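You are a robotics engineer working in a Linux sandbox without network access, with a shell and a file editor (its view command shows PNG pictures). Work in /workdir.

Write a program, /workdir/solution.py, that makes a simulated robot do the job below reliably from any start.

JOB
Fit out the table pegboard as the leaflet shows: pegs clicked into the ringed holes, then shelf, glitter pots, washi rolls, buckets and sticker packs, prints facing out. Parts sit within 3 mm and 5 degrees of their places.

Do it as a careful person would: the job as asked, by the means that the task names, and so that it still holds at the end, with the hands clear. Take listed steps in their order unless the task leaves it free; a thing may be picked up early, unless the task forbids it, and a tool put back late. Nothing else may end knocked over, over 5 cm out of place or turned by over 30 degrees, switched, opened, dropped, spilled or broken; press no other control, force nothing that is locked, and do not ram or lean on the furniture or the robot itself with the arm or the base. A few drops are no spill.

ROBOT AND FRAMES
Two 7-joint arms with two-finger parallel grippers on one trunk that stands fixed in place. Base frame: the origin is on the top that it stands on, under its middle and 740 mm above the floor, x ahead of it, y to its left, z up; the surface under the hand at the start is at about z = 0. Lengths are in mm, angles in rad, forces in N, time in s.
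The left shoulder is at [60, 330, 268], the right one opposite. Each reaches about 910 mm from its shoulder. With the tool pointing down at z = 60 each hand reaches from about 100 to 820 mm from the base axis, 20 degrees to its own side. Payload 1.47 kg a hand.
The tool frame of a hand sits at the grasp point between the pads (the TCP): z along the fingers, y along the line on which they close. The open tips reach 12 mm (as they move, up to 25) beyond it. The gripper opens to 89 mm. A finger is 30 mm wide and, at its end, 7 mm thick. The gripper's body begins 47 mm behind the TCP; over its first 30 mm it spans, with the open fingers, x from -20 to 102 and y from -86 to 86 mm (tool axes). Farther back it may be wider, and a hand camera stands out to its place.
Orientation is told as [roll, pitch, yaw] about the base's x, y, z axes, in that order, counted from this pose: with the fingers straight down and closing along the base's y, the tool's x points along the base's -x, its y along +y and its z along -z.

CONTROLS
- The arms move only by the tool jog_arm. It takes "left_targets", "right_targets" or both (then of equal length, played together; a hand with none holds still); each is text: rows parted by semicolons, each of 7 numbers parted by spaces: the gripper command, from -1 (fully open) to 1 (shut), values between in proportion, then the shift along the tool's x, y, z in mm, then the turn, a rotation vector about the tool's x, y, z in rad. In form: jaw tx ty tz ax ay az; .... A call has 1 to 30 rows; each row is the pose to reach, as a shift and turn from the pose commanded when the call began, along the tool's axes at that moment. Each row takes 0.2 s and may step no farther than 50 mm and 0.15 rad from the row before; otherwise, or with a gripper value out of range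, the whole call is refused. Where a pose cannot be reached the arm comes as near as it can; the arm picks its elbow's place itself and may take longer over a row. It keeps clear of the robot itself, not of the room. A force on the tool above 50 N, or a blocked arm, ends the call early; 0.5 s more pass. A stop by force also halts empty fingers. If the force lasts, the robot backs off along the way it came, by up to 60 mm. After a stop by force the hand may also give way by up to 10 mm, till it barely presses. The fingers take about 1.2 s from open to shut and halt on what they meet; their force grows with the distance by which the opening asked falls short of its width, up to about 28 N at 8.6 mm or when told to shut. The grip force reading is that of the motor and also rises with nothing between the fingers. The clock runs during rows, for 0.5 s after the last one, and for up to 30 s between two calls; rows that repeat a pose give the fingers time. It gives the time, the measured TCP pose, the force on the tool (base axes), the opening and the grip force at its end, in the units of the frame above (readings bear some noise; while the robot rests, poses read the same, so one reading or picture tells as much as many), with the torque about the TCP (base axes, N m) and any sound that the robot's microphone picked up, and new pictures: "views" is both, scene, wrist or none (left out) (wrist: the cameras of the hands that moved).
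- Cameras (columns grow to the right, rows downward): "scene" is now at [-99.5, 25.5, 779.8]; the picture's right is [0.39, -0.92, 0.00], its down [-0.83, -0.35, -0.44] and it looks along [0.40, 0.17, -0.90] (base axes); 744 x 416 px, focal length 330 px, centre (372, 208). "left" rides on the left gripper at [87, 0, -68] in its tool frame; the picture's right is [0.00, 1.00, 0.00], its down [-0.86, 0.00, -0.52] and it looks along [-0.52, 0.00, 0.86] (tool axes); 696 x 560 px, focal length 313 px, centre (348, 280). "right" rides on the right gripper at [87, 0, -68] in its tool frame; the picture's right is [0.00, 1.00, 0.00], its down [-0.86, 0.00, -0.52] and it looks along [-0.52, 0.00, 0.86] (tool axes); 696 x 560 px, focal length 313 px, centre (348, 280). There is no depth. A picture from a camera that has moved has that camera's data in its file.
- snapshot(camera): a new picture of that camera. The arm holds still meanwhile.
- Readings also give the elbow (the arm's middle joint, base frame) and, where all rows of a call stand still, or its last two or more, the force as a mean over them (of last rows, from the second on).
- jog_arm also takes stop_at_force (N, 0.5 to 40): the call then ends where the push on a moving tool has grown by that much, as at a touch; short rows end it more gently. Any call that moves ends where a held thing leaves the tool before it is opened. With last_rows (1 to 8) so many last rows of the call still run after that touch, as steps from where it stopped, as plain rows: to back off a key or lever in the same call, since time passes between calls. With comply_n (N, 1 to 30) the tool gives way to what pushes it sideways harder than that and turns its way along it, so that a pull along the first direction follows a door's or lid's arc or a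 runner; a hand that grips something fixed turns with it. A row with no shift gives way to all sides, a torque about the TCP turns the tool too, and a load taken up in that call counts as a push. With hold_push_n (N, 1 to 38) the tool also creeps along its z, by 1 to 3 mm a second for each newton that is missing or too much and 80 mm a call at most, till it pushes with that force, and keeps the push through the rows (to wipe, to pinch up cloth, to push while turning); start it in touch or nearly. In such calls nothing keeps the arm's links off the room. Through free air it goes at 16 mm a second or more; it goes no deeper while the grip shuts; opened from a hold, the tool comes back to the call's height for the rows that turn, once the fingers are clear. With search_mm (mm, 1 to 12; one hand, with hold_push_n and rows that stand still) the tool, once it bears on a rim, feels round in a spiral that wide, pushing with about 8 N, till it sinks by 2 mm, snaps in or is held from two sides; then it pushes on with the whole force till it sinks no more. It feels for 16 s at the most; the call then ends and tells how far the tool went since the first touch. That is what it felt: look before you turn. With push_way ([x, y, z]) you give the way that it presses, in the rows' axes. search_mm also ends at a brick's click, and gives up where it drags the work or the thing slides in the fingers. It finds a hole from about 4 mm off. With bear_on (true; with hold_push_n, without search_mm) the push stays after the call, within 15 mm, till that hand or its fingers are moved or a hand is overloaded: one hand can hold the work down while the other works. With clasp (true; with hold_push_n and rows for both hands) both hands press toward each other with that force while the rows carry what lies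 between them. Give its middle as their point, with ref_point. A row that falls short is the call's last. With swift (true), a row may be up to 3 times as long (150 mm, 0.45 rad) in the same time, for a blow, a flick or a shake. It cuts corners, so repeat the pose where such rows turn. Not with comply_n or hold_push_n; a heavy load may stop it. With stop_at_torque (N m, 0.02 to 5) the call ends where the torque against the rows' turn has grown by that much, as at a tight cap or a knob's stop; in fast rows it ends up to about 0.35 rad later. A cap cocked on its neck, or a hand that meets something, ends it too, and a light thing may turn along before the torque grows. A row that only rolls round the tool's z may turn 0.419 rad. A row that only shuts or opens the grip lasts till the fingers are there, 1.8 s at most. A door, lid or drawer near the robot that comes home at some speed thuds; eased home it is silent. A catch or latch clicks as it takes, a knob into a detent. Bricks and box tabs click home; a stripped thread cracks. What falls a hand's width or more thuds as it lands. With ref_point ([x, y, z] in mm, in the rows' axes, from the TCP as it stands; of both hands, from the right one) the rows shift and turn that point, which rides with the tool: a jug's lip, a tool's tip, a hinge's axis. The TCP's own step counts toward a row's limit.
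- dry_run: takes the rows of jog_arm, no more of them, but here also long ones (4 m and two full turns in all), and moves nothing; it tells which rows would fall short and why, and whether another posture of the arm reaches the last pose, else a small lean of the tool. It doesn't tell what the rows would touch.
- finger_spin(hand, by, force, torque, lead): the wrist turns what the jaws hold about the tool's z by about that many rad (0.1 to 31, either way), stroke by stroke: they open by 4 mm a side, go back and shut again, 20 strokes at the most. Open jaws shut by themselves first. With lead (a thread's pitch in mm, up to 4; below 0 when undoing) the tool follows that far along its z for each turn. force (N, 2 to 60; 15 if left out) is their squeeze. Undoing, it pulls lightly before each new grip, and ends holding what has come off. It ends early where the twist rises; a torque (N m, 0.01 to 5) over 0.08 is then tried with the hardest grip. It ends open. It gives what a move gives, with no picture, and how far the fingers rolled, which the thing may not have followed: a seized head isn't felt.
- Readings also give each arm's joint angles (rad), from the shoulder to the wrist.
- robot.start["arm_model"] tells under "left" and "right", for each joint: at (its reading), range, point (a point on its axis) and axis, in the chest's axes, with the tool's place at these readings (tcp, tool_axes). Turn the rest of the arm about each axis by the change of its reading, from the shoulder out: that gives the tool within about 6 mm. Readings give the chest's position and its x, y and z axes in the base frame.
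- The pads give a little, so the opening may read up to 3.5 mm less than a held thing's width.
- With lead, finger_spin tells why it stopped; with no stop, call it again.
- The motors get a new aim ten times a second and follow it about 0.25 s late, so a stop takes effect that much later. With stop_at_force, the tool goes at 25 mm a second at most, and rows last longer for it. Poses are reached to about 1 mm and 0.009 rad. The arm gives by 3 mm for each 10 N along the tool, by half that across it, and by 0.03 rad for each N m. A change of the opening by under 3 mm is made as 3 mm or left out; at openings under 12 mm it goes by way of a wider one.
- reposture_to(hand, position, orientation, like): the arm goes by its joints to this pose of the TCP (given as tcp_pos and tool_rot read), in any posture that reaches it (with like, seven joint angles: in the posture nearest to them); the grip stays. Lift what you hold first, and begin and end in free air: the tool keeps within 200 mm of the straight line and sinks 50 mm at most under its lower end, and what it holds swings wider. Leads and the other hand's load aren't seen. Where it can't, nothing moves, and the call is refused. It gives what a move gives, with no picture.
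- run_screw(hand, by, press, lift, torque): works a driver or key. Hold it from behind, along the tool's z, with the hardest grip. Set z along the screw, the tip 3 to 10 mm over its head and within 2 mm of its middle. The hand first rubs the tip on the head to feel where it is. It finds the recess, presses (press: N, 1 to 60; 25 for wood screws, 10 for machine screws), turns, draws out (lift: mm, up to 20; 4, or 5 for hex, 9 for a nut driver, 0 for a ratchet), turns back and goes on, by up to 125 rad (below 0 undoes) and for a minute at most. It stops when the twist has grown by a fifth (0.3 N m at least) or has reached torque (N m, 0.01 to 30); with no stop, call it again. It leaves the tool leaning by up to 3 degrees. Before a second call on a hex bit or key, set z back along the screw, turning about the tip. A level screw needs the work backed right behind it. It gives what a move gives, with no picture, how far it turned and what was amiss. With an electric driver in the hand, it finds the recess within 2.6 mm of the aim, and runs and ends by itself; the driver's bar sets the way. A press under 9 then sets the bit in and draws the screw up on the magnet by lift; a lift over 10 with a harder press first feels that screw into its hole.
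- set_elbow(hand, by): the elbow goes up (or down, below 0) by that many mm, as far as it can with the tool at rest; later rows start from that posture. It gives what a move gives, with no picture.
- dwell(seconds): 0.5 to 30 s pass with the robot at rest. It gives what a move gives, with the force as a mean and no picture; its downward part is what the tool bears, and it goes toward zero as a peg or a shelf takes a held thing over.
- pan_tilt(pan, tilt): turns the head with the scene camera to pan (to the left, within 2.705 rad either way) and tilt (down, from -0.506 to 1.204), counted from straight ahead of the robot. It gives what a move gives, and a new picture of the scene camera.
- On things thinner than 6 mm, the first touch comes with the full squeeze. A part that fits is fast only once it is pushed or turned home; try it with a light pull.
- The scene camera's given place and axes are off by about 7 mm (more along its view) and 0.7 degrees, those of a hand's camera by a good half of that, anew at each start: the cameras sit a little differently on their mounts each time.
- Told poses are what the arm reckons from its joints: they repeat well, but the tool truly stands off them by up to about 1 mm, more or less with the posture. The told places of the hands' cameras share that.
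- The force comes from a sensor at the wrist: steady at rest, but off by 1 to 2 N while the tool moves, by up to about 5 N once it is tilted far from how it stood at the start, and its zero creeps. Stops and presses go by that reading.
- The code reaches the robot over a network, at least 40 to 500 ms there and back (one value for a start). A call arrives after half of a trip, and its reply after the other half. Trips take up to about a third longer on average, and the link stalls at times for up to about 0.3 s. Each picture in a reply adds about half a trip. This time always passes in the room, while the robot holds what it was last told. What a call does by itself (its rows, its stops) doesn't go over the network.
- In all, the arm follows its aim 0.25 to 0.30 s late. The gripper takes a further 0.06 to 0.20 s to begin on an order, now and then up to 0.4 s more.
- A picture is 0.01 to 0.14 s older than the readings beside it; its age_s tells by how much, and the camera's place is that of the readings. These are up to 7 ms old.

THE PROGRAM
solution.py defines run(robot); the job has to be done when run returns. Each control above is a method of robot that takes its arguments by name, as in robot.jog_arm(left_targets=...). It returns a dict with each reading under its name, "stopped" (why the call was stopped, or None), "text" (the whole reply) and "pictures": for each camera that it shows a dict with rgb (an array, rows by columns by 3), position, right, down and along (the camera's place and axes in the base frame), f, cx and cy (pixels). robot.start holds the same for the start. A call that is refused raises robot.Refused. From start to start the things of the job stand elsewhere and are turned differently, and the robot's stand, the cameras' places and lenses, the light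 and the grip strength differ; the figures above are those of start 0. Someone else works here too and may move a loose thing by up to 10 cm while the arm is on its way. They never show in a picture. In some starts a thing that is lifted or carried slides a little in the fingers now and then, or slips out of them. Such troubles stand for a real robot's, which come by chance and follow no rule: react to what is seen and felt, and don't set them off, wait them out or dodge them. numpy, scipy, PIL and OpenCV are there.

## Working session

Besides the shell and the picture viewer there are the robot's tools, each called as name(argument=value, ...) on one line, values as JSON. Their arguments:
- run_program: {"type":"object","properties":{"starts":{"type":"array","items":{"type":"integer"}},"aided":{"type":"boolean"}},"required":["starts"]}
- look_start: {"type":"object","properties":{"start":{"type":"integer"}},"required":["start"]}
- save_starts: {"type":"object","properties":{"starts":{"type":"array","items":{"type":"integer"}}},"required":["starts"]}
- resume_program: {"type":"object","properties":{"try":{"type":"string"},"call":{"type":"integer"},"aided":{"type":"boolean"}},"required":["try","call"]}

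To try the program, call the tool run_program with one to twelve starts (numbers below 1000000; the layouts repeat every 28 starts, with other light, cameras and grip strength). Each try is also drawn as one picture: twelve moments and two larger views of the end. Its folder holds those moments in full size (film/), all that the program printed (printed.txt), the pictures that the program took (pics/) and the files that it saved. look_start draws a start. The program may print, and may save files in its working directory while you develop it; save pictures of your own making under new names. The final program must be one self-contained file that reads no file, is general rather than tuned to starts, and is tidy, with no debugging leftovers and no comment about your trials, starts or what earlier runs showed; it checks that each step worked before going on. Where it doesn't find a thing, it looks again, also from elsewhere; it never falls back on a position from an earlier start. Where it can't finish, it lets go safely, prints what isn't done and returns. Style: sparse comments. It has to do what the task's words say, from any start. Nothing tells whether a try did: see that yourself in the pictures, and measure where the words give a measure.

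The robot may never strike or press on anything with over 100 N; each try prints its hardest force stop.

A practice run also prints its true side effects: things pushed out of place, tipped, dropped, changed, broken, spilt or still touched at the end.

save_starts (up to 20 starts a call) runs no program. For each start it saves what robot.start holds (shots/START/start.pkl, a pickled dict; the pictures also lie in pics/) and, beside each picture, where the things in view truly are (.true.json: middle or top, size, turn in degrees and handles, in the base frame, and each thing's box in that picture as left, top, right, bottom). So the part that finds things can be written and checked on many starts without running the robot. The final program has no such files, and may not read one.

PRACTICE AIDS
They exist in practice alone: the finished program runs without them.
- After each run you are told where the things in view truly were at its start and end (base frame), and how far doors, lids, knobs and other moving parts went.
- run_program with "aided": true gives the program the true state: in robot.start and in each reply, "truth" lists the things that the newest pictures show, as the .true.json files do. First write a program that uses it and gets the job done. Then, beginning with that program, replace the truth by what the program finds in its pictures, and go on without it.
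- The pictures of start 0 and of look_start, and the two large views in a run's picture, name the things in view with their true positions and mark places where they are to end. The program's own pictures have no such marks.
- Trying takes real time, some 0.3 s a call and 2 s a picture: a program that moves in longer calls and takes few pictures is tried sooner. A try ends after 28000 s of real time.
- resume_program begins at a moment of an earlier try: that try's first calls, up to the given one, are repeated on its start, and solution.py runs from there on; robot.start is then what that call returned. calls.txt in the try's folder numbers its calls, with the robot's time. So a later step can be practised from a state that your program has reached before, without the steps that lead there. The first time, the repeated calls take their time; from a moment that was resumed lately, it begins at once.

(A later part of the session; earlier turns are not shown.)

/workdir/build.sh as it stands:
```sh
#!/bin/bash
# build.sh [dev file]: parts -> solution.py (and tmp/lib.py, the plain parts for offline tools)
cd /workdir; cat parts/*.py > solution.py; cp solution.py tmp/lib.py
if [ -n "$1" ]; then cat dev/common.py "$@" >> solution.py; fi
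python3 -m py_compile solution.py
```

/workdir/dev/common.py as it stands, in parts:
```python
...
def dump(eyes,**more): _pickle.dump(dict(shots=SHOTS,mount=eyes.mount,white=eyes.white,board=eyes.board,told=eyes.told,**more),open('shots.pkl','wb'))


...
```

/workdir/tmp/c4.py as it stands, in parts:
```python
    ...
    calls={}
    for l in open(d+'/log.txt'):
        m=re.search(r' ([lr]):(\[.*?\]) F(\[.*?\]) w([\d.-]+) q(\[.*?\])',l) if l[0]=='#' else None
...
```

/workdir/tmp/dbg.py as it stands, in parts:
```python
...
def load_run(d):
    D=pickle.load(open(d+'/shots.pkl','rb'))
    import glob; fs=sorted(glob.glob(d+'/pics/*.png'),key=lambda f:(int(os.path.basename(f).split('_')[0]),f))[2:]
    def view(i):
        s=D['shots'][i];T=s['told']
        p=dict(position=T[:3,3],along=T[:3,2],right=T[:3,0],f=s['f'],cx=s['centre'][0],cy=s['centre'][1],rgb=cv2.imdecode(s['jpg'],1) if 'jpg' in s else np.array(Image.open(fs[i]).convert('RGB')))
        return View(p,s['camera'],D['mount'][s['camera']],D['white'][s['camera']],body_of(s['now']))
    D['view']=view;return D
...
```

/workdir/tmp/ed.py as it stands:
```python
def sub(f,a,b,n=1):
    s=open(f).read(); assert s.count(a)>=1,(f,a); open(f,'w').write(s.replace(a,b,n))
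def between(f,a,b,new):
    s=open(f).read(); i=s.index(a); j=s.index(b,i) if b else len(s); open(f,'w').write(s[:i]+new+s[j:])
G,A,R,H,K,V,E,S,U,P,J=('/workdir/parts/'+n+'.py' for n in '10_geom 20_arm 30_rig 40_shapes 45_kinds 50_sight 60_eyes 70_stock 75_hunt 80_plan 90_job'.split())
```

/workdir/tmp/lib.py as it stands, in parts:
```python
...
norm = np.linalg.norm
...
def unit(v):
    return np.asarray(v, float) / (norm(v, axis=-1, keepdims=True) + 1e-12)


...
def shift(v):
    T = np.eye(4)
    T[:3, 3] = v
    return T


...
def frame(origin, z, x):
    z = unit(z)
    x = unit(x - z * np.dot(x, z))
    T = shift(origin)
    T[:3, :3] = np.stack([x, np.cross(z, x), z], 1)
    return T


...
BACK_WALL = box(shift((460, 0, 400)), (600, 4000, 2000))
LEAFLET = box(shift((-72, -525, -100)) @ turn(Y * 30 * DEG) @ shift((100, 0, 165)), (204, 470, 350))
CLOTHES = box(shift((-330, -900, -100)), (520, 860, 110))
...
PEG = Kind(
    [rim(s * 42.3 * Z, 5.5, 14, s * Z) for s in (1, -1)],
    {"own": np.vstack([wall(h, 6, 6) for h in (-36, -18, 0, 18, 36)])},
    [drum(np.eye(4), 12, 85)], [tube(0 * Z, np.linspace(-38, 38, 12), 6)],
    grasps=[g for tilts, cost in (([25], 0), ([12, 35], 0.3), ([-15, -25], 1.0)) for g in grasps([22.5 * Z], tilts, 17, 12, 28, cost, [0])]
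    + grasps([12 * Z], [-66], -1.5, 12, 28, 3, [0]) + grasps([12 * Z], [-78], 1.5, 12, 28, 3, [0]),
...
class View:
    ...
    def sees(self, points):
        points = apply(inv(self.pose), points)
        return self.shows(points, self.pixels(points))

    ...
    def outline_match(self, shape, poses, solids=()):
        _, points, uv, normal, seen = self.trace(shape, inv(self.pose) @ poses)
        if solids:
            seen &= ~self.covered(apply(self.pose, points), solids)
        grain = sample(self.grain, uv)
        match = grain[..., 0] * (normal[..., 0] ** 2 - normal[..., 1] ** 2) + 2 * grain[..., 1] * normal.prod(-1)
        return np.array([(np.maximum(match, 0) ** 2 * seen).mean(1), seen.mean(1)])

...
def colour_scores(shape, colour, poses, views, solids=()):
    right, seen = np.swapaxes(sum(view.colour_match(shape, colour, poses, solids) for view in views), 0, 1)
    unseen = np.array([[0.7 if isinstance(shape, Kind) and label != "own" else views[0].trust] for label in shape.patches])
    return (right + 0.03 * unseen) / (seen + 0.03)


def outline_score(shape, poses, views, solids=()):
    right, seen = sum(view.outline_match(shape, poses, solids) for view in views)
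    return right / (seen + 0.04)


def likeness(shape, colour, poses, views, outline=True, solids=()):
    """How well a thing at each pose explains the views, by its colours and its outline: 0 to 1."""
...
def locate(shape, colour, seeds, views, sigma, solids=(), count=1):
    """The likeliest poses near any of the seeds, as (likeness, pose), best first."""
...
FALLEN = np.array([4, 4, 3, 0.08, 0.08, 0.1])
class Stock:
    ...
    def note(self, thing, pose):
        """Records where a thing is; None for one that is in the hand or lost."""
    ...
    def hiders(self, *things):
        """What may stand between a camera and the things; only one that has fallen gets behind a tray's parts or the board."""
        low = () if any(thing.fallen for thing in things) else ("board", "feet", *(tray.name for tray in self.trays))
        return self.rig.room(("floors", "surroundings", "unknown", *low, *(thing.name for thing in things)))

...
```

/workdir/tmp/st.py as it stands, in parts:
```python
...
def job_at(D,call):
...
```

View /workdir/tmp/m0.png

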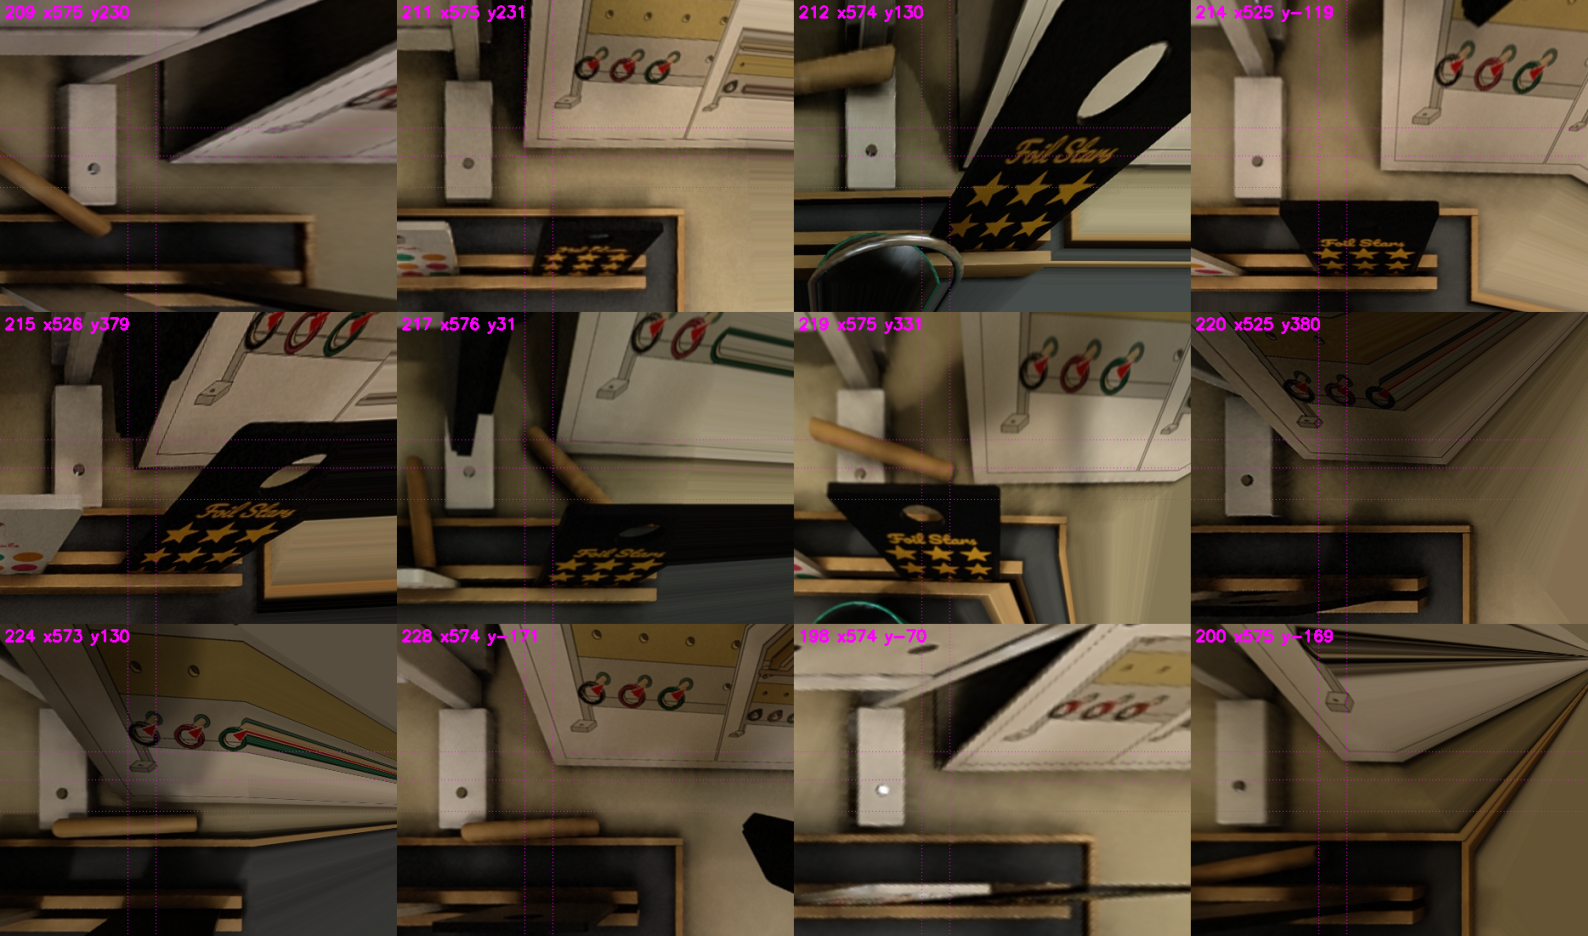

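```bash
cd /workdir
cat > tmp/e.py <<'EOF'
from ed import *
sub(H,'@ shift((100, 0, 165)), (204, 470, 350))','@ shift((100, 0, 190)), (204, 470, 300))')
EOF
cd tmp && python e.py && cd .. && ./build.sh && cat > tmp/pg3.py <<'EOF'
from st import *
import re,glob
out=[]
for s in sys.argv[2:]:
    d=f'runs/030_start{s}'; D=load_run(d); L=[re.sub(r'\s+',' ',l[4:]).replace('[ ','[').strip() for l in open(d+'/log.txt') if l.startswith('>>>')]
    for st in D['states'].values():
        for t in st['things']: t['shifts']=t.get('shifts',0)
    c0=min(D['states']); first=[D['view'](i) for i,x in enumerate(D['shots']) if x['call']<=c0 and x['camera']!='scene']
    name=None; n=0
    for i,l in enumerate(L):
        m=re.match(r'SEEK (.*) #(\d+) fallen \w+ near \[(.*)\]',l)
        if m: name,call,near=m[1],int(m[2]),np.array(m[3].split(),float)
        if l.startswith('verify') and name and name.startswith('peg') and L[i-1].startswith('search'):
            m=re.match(r'search \[(.*?)\] v(\S+) (\S+)(?: \[(.*?)\])?',L[i-1])
            if not m or not m[4] or float(m[3])<0.4: continue
            n+=1
            if n>16: break
            job=job_at(D,call); S=job.stock; p=job.P[name]; p.fallen=True; p.socket=None; p.doubted=[]; S.note(p,None); job.hold=None; S.first_views=first
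            if not p.hung: pass
            views=[D['view'](int(v[:-1])) for v in m[2].split(',')]; pos=np.array(m[4].split(),float); hid=S.hiders(p)
            R=np.random.default_rng(0); seeds=np.array([frame(pos+R.normal(0,2,3),unit(R.normal(0,1,3)*(1,1,R.choice([.1,.1,1]))),Z+.01*X) for _ in range(2500)])
            alike=[x for t in (*S.trays,*S.parts) if t.colour=='wood' for x in job.rig.solids.get(t.name,())[:4 if t is S.peg_tray else None]]
            wary=[v.wary('wood',alike) for v in views]
            lw,pose=locate(PEG,'wood',seeds,wary,FALLEN,hid,1)[0]
            old=[v for v in first if v.sees(pose[None,:3,3])[0] and norm((v.pose-pose)[:3,3])<560]
            f=dict(s=s,v=m[2],log=float(m[3]),pose=pose,d=norm((near-pose[:3,3])[:2]),wary=lw,L=likeness(PEG,'wood',pose[None],views,True,hid)[0],out=outline_score(PEG,pose[None],views,hid)[0],
                col=colour_scores(PEG,'wood',pose[None],views,hid)[0,0],seen=sum(v.outline_match(PEG,pose[None],hid)[1,0] for v in views),
                oout=outline_score(PEG,pose[None],old,hid)[0] if old else -1,ocol=colour_scores(PEG,'wood',pose[None],old,hid)[0,0] if old else -1,first=first and [i for i,v in enumerate(first) if any(v is o for o in old)])
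            out.append(f); print(s,f"{m[2]:10}",pose[:3,3].round(),f"ax{pose[2,2]:.2f} d{f['d']:.0f}",' '.join(f'{k}{f[k]:.2f}' for k in 'log wary L out col seen oout ocol'.split()),flush=True)
pickle.dump(out,open(f'tmp/pg3_{sys.argv[1]}.pkl','wb'))
EOF
(OMP_NUM_THREADS=1 timeout 560 python tmp/pg3.py a 209 211 212 214 215 > tmp/pa.txt 2>&1 & OMP_NUM_THREADS=1 timeout 560 python tmp/pg3.py b 217 219 220 224 228 > tmp/pb.txt 2>&1; wait); cat tmp/pa.txt tmp/pb.txt | sed 's/  */ /g; s/\[ /[/; s/0\././g; s/\. / /g' 
```

```text
209 15l,16l [481 452 17.] ax.11 d21 log.80 wary.79 L.81 out.70 col.95 seen1.31 oout.04 ocol.56
209 20l,21l [409 414 16.] ax-.06 d51 log.70 wary.72 L.74 out.59 col.93 seen1.44 oout.10 ocol.13
209 28l,29l [33 166 6.] ax-.00 d54 log.78 wary.78 L.78 out.62 col.98 seen1.71 oout.00 ocol.63
209 41l,42l [501 13 15.] ax.18 d36 log.74 wary.72 L.75 out.58 col.98 seen1.71 oout.04 ocol.68
209 56l,57l [486 462 14.] ax-.42 d11 log.62 wary.67 L.71 out.52 col.98 seen1.69 oout.06 ocol.62
211 14l,15l [327 671 2.] ax.05 d119 log.74 wary.70 L.71 out.60 col.83 seen1.50 oout.04 ocol.04
211 25l,26l [278 194 2.] ax-.05 d34 log.69 wary.65 L.66 out.45 col.95 seen1.71 oout.00 ocol.01
211 38l,39l [523 364 7.] ax-.01 d67 log.74 wary.74 L.75 out.57 col.98 seen1.60 oout.00 ocol.03
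211 44l,45l [537 363 6.] ax-.00 d13 log.75 wary.78 L.78 out.63 col.97 seen1.58 oout.00 ocol.06
211 50l,51l [504 367 2.] ax.05 d23 log.73 wary.73 L.76 out.61 col.95 seen1.06 oout.03 ocol.08
211 66r,67r [522 -73 11.] ax.17 d58 log.63 wary.76 L.77 out.60 col.98 seen1.71 oout.17 ocol.23
211 71r,72r [522 -73 13.] ax.16 d0 log.60 wary.74 L.74 out.57 col.97 seen1.54 oout.16 ocol.24
211 83r,84r [522 -73 12.] ax.17 d1 log.59 wary.76 L.76 out.59 col.98 seen1.71 oout.16 ocol.24
211 93l,94l [526 -7 -2.] ax-.09 d7 log.61 wary.79 L.80 out.65 col.98 seen1.35 oout.18 ocol.17
211 99r,100r [522 -73 15.] ax.06 d4 log.56 wary.75 L.75 out.58 col.98 seen1.54 oout.18 ocol.26
211 102l,103l [551 318 52.] ax.04 d387 log.49 wary.48 L.48 out.38 col.61 seen1.54 oout.05 ocol.24
211 107l,108l [589 126 14.] ax.91 d205 log.43 wary.40 L.40 out.25 col.65 seen1.00 oout.13 ocol.31
211 111r,112r [522 -73 12.] ax-.15 d5 log.60 wary.78 L.79 out.63 col.98 seen1.58 oout.16 ocol.25
211 123l,124l [464 546 38.] ax-.39 d622 log.49 wary.55 L.56 out.39 col.81 seen1.25 oout.13 ocol.60
211 126r,127r [526 -73 1.] ax-.20 d5 log.52 wary.78 L.79 out.64 col.98 seen1.56 oout.19 ocol.31
211 129r,130r [525 -74 12.] ax-.17 d3 log.51 wary.77 L.77 out.61 col.97 seen1.56 oout.19 ocol.29
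212 17r,18r [558 -91 16.] ax-.22 d85 log.61 wary.73 L.73 out.55 col.97 seen1.54 oout.15 ocol.03
212 22r,23r [556 -9 17.] ax.16 d3 log.72 wary.79 L.80 out.66 col.97 seen1.40 oout.13 ocol.02
212 34l,35l [47 511 39.] ax.20 d609 log.42 wary.47 L.49 out.41 col.60 seen1.33 oout.22 ocol.37
212 38r,39r [558 -89 15.] ax-.44 d3 log.57 wary.68 L.69 out.50 col.95 seen1.56 oout.17 ocol.05
212 41r,42r [557 -9 17.] ax-.15 d2 log.60 wary.71 L.71 out.52 col.98 seen1.42 oout.14 ocol.02
212 53l,54l [391 527 87.] ax.97 d641 log.55 wary.54 L.59 out.37 col.94 seen1.65 oout.04 ocol.15
212 58l,59l [558 -91 17.] ax.18 d3 log.57 wary.75 L.75 out.59 col.96 seen1.42 oout.15 ocol.03
212 63r,64r [557 -8 15.] ax-.09 d12 log.50 wary.57 L.58 out.39 col.85 seen1.71 oout.11 ocol.03
212 73l,74l [492 218 6.] ax-.01 d15 log.74 wary.74 L.74 out.56 col.98 seen1.58 oout.00 ocol.00
212 82l,83l [559 255 5.] ax-.01 d105 log.73 wary.72 L.73 out.54 col.98 seen1.56 oout.03 ocol.05
212 86l,87l [559 255 6.] ax-.01 d0 log.77 wary.78 L.78 out.63 col.98 seen1.56 oout.03 ocol.05
212 90l,91l [539 257 7.] ax.22 d66 log.76 wary.75 L.75 out.58 col.97 seen1.58 oout.00 ocol.00
212 110r,111r [558 -91 16.] ax-.21 d2 log.58 wary.75 L.75 out.58 col.97 seen1.56 oout.14 ocol.02
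212 113l,114l [56 -91 15.] ax.22 d0 log.55 wary.75 L.76 out.59 col.97 seen1.71 oout.18 ocol.03
212 119r,120r [-126 89 38.] ax.38 d710 log.41 wary.39 L.40 out.29 col.53 seen1.69 oout-1.00 ocol-1.00
212 121l,122l [-62 308 .] ax.00 d740 log.43 wary.45 L.45 out.46 col.45 seen1.38 oout-1.00 ocol-1.00
214 15r,16r [446 -36 18.] ax-.00 d31 log.77 wary.77 L.80 out.66 col.97 seen1.54 oout.06 ocol.24
214 29l,30l [266 4 3.] ax.93 d18 log.66 wary.72 L.75 out.60 col.94 seen1.65 oout.16 ocol.09
214 35l,36l [255 3 6.] ax-.66 d13 log.62 wary.60 L.70 out.53 col.93 seen1.54 oout.03 ocol.18
214 42l,43l [397 126 71.] ax1.00 d172 log.48 wary.47 L.54 out.37 col.77 seen1.63 oout.11 ocol.50
214 46r,47r [522 -448 58.] ax-.66 d544 log.50 wary.50 L.51 out.32 col.82 seen1.58 oout.06 ocol.43
214 49l,50l [332 225 63.] ax.98 d212 log.44 wary.49 L.51 out.27 col.94 seen1.58 oout.06 ocol.61
214 51l,52l [245 4 36.] ax.02 d17 log.61 wary.60 L.73 out.60 col.90 seen1.58 oout.04 ocol.45
214 60r,61r [398 -242 6.] ax-.00 d74 log.77 wary.77 L.78 out.61 col.98 seen1.58 oout.09 ocol.01
215 15l,16l [372 479 12.] ax-.17 d89 log.81 wary.82 L.84 out.72 col.98 seen1.54 oout.02 ocol.47
215 31l,32l [425 184 13.] ax.00 d13 log.68 wary.70 L.74 out.64 col.87 seen1.38 oout.12 ocol.02
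215 35l,36l [425 185 12.] ax-.01 d1 log.78 wary.85 L.85 out.75 col.97 seen1.71 oout.11 ocol.01
215 57l,58l [434 168 49.] ax.97 d19 log.51 wary.54 L.55 out.34 col.91 seen1.71 oout.06 ocol.32
215 67r,68r [38 45 28.] ax.79 d412 log.40 wary.47 L.48 out.24 col.94 seen1.58 oout.18 ocol.90
215 69r,70r [4 -29 21.] ax.82 d441 log.52 wary.54 L.54 out.34 col.86 seen1.67 oout.07 ocol.06
215 73l,74l [329 649 92.] ax-.84 d474 log.51 wary.54 L.57 out.34 col.94 seen1.60 oout.08 ocol.93
215 77l,78l [428 188 31.] ax.47 d4 log.49 wary.56 L.61 out.49 col.75 seen1.54 oout.17 ocol.24
215 83l,84l [472 762 5.] ax-.01 d117 log.76 wary.75 L.76 out.59 col.98 seen1.73 oout.01 ocol.56
215 98l,99l [425 185 12.] ax.01 d0 log.71 wary.85 L.85 out.75 col.97 seen1.71 oout.14 ocol.04
215 104l,105l [338 183 3.] ax-.03 d87 log.69 wary.67 L.67 out.51 col.90 seen1.56 oout.02 ocol.01
215 108l,109l [344 156 14.] ax.01 d30 log.68 wary.68 L.68 out.55 col.85 seen1.42 oout.01 ocol.01
215 113l,114l [343 173 13.] ax.01 d16 log.65 wary.65 L.65 out.51 col.82 seen1.46 oout.02 ocol.01
215 119l,120l [358 165 6.] ax-.07 d18 log.64 wary.60 L.60 out.43 col.83 seen1.58 oout.02 ocol.01
215 125l,126l [374 197 12.] ax.01 d34 log.77 wary.83 L.85 out.75 col.96 seen1.46 oout.11 ocol.05
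215 131l,132l [345 196 24.] ax.01 d29 log.64 wary.64 L.66 out.52 col.84 seen1.54 oout.02 ocol.01
217 20r,21r [516 -29 17.] ax-.01 d56 log.54 wary.57 L.60 out.44 col.82 seen1.29 oout.10 ocol.22
217 32l,33l [59 186 15.] ax-.86 d463 log.51 wary.46 L.47 out.33 col.67 seen1.00 oout.14 ocol.32
217 38r,39r [601 -275 109.] ax.98 d134 log.50 wary.62 L.62 out.46 col.85 seen1.69 oout.15 ocol.20
217 45r,46r [488 -19 17.] ax-.29 d17 log.72 wary.72 L.78 out.63 col.96 seen1.54 oout.06 ocol.09
217 49r,50r [488 -19 18.] ax.30 d1 log.70 wary.70 L.76 out.60 col.95 seen1.38 oout.06 ocol.09
217 63r,64r [514 -289 12.] ax.12 d537 log.68 wary.67 L.69 out.51 col.94 seen1.40 oout.05 ocol.14
217 67r,68r [514 -289 13.] ax-.09 d1 log.71 wary.70 L.74 out.58 col.94 seen1.54 oout.06 ocol.16
217 71r,72r [51 -283 1.] ax-.16 d19 log.69 wary.71 L.73 out.56 col.96 seen1.58 oout.07 ocol.12
217 75r,76r [511 -282 11.] ax-.16 d1 log.71 wary.71 L.74 out.56 col.98 seen1.73 oout.08 ocol.11
217 79r,80r [515 -288 11.] ax-.14 d31 log.64 wary.63 L.65 out.50 col.84 seen1.42 oout.06 ocol.11
217 83r,84r [514 -287 11.] ax-.15 d1 log.66 wary.64 L.66 out.50 col.87 seen1.42 oout.05 ocol.11
217 87r,88r [51 -28 9.] ax.15 d18 log.71 wary.72 L.75 out.57 col.97 seen1.58 oout.06 ocol.10
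217 91r,92r [511 -28 11.] ax-.16 d4 log.72 wary.72 L.74 out.58 col.95 seen1.60 oout.06 ocol.10
217 95r,96r [516 -273 9.] ax.17 d76 log.69 wary.68 L.69 out.51 col.94 seen1.54 oout.06 ocol.09
217 99r,100r [514 -275 12.] ax-.14 d7 log.72 wary.71 L.74 out.58 col.94 seen1.60 oout.06 ocol.07
217 125l,126l [485 309 3.] ax-.03 d570 log.66 wary.70 L.72 out.54 col.97 seen1.31 oout.12 ocol.33
219 14l,15l [283 656 12.] ax.02 d50 log.76 wary.78 L.79 out.72 col.85 seen1.38 oout.11 ocol.17
219 32r,33r [524 57 16.] ax-.38 d26 log.65 wary.73 L.73 out.55 col.97 seen1.40 oout.11 ocol.29
219 36r,37r [525 59 16.] ax-.31 d3 log.57 wary.65 L.65 out.43 col.97 seen1.60 oout.12 ocol.30
219 48r,49r [525 59 17.] ax-.20 d2 log.60 wary.68 L.68 out.49 col.96 seen1.29 oout.13 ocol.31
219 52r,53r [534 68 2.] ax.07 d21 log.66 wary.63 L.64 out.45 col.90 seen1.21 oout.07 ocol.36
219 56r,57r [533 75 16.] ax.00 d5 log.68 wary.69 L.69 out.49 col.98 seen1.54 oout.03 ocol.27
219 62r,63r [534 67 18.] ax.01 d8 log.61 wary.63 L.63 out.46 col.88 seen1.17 oout.08 ocol.35
219 78l,79l [41 558 22.] ax-.00 d182 log.45 wary.67 L.68 out.48 col.98 seen1.25 oout.13 ocol.96
219 85r,86r [548 4 57.] ax.24 d363 log.41 wary.49 L.49 out.34 col.71 seen1.58 oout.13 ocol.56
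219 90l,91l [41 558 24.] ax-.01 d182 log.52 wary.62 L.64 out.42 col.98 seen1.29 oout.14 ocol.96
219 112l,113l [391 632 27.] ax.05 d256 log.53 wary.41 L.42 out.19 col.96 seen1.23 oout.04 ocol.97
219 117l,118l [381 669 28.] ax.09 d295 log.50 wary.51 L.52 out.34 col.78 seen1.35 oout.14 ocol.69
219 120l,121l [401 653 62.] ax.99 d272 log.55 wary.53 L.56 out.38 col.84 seen1.58 oout.16 ocol.94
219 123l,124l [273 716 85.] ax-.99 d390 log.44 wary.40 L.44 out.27 col.71 seen1.63 oout.00 ocol.02
219 135l,136l [364 574 6.] ax.91 d221 log.52 wary.39 L.47 out.27 col.83 seen1.58 oout.23 ocol.97
219 140l,141l [427 931 56.] ax.99 d536 log.43 wary.45 L.45 out.26 col.77 seen1.71 oout-1.00 ocol-1.00
220 15l,16l [481 229 2.] ax.07 d65 log.78 wary.78 L.78 out.65 col.94 seen1.25 oout.03 ocol.09
220 19l,20l [48 232 13.] ax-.18 d3 log.73 wary.73 L.74 out.57 col.96 seen1.21 oout.02 ocol.09
220 25l,26l [478 234 5.] ax.01 d3 log.73 wary.74 L.75 out.57 col.97 seen1.13 oout.04 ocol.08
220 36l,37l [281 13 14.] ax-.10 d86 log.79 wary.81 L.81 out.68 col.96 seen1.58 oout.01 ocol.01
220 42l,43l [315 88 13.] ax.01 d51 log.79 wary.71 L.72 out.68 col.77 seen1.60 oout.02 ocol.01
220 59l,60l [385 342 1.] ax-.05 d72 log.76 wary.70 L.71 out.64 col.78 seen1.58 oout.00 ocol.04
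224 15r,16r [493 -168 13.] ax.27 d35 log.62 wary.73 L.76 out.60 col.97 seen1.58 oout.20 ocol.13
224 25l,26l [484 -64 19.] ax.30 d19 log.73 wary.74 L.79 out.64 col.97 seen1.38 oout.05 ocol.02
224 31l,32l [484 -71 19.] ax.29 d8 log.70 wary.73 L.78 out.64 col.96 seen1.38 oout.03 ocol.06
224 49r,50r [466 -22 15.] ax-.08 d65 log.68 wary.71 L.75 out.61 col.94 seen1.48 oout.11 ocol.13
228 15l,16l [498 -102 7.] ax-.04 d1 log.75 wary.74 L.74 out.56 col.98 seen1.58 oout.00 ocol.02
228 28r,29r [526 -273 5.] ax-.01 d93 log.73 wary.72 L.73 out.55 col.97 seen1.71 oout.00 ocol.07
228 43r,44r [488 -472 14.] ax-.09 d18 log.52 wary.68 L.70 out.51 col.96 seen1.46 oout.21 ocol.48
228 52r,53r [575 -115 17.] ax.83 d350 log.40 wary.42 L.43 out.23 col.80 seen1.54 oout.10 ocol.62
228 54r,55r [384 -68 14.] ax.00 d404 log.43 wary.55 L.63 out.42 col.93 seen1.38 oout.13 ocol.20
228 59l,60l [368 152 74.] ax-.06 d622 log.50 wary.50 L.52 out.31 col.90 seen1.19 oout.12 ocol.91
228 63r,64r [489 -472 1.] ax-.16 d17 log.56 wary.74 L.78 out.62 col.97 seen1.50 oout.23 ocol.62
228 69r,70r [489 -472 12.] ax.16 d18 log.55 wary.75 L.78 out.63 col.97 seen1.56 oout.23 ocol.61
228 74r,75r [579 -51 5.] ax.00 d413 log.49 wary.49 L.50 out.26 col.93 seen1.33 oout.06 ocol.69
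228 76r,77r [588 -271 13.] ax.93 d207 log.43 wary.43 L.44 out.27 col.71 seen1.08 oout.15 ocol.49
228 79r,80r [335 111 64.] ax.19 d590 log.45 wary.50 L.52 out.30 col.89 seen1.46 oout.10 ocol.95
228 82r,83r [593 -242 6.] ax-.71 d235 log.44 wary.46 L.47 out.26 col.84 seen1.04 oout.15 ocol.67
228 93r,94r [489 -473 19.] ax-.24 d19 log.45 wary.59 L.60 out.38 col.96 seen1.29 oout.16 ocol.67
228 104r,105r [489 -472 12.] ax.15 d17 log.54 wary.71 L.76 out.59 col.97 seen1.54 oout.22 ocol.60
228 106l,107l [347 163 7.] ax.17 d637 log.43 wary.54 L.59 out.44 col.80 seen1.27 oout.27 ocol.83
228 109r,110r [53 -374 62.] ax-.42 d89 log.52 wary.54 L.55 out.33 col.91 seen1.56 oout.06 ocol.35
```

```bash
cd /workdir && wc -l parts/*.py && cat build.sh && cat tmp/ed.py
```

```text
   104 parts/10_geom.py
   202 parts/20_arm.py
   329 parts/30_rig.py
   131 parts/40_shapes.py
   181 parts/45_kinds.py
   294 parts/50_sight.py
   194 parts/60_eyes.py
   249 parts/70_stock.py
   176 parts/75_hunt.py
   228 parts/80_plan.py
   451 parts/90_job.py
  2539 total
#!/bin/bash
# build.sh [dev file]: parts -> solution.py (and tmp/lib.py, the plain parts for offline tools)
cd /workdir; cat parts/*.py > solution.py; cp solution.py tmp/lib.py
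if [ -n "$1" ]; then cat dev/common.py "$@" >> solution.py; fi
python3 -m py_compile solution.py
def sub(f,a,b,n=1):
    s=open(f).read(); assert s.count(a)>=1,(f,a); open(f,'w').write(s.replace(a,b,n))
def between(f,a,b,new):
    s=open(f).read(); i=s.index(a); j=s.index(b,i) if b else len(s); open(f,'w').write(s[:i]+new+s[j:])
G,A,R,H,K,V,E,S,U,P,J=('/workdir/parts/'+n+'.py' for n in '10_geom 20_arm 30_rig 40_shapes 45_kinds 50_sight 60_eyes 70_stock 75_hunt 80_plan 90_job'.split())
```

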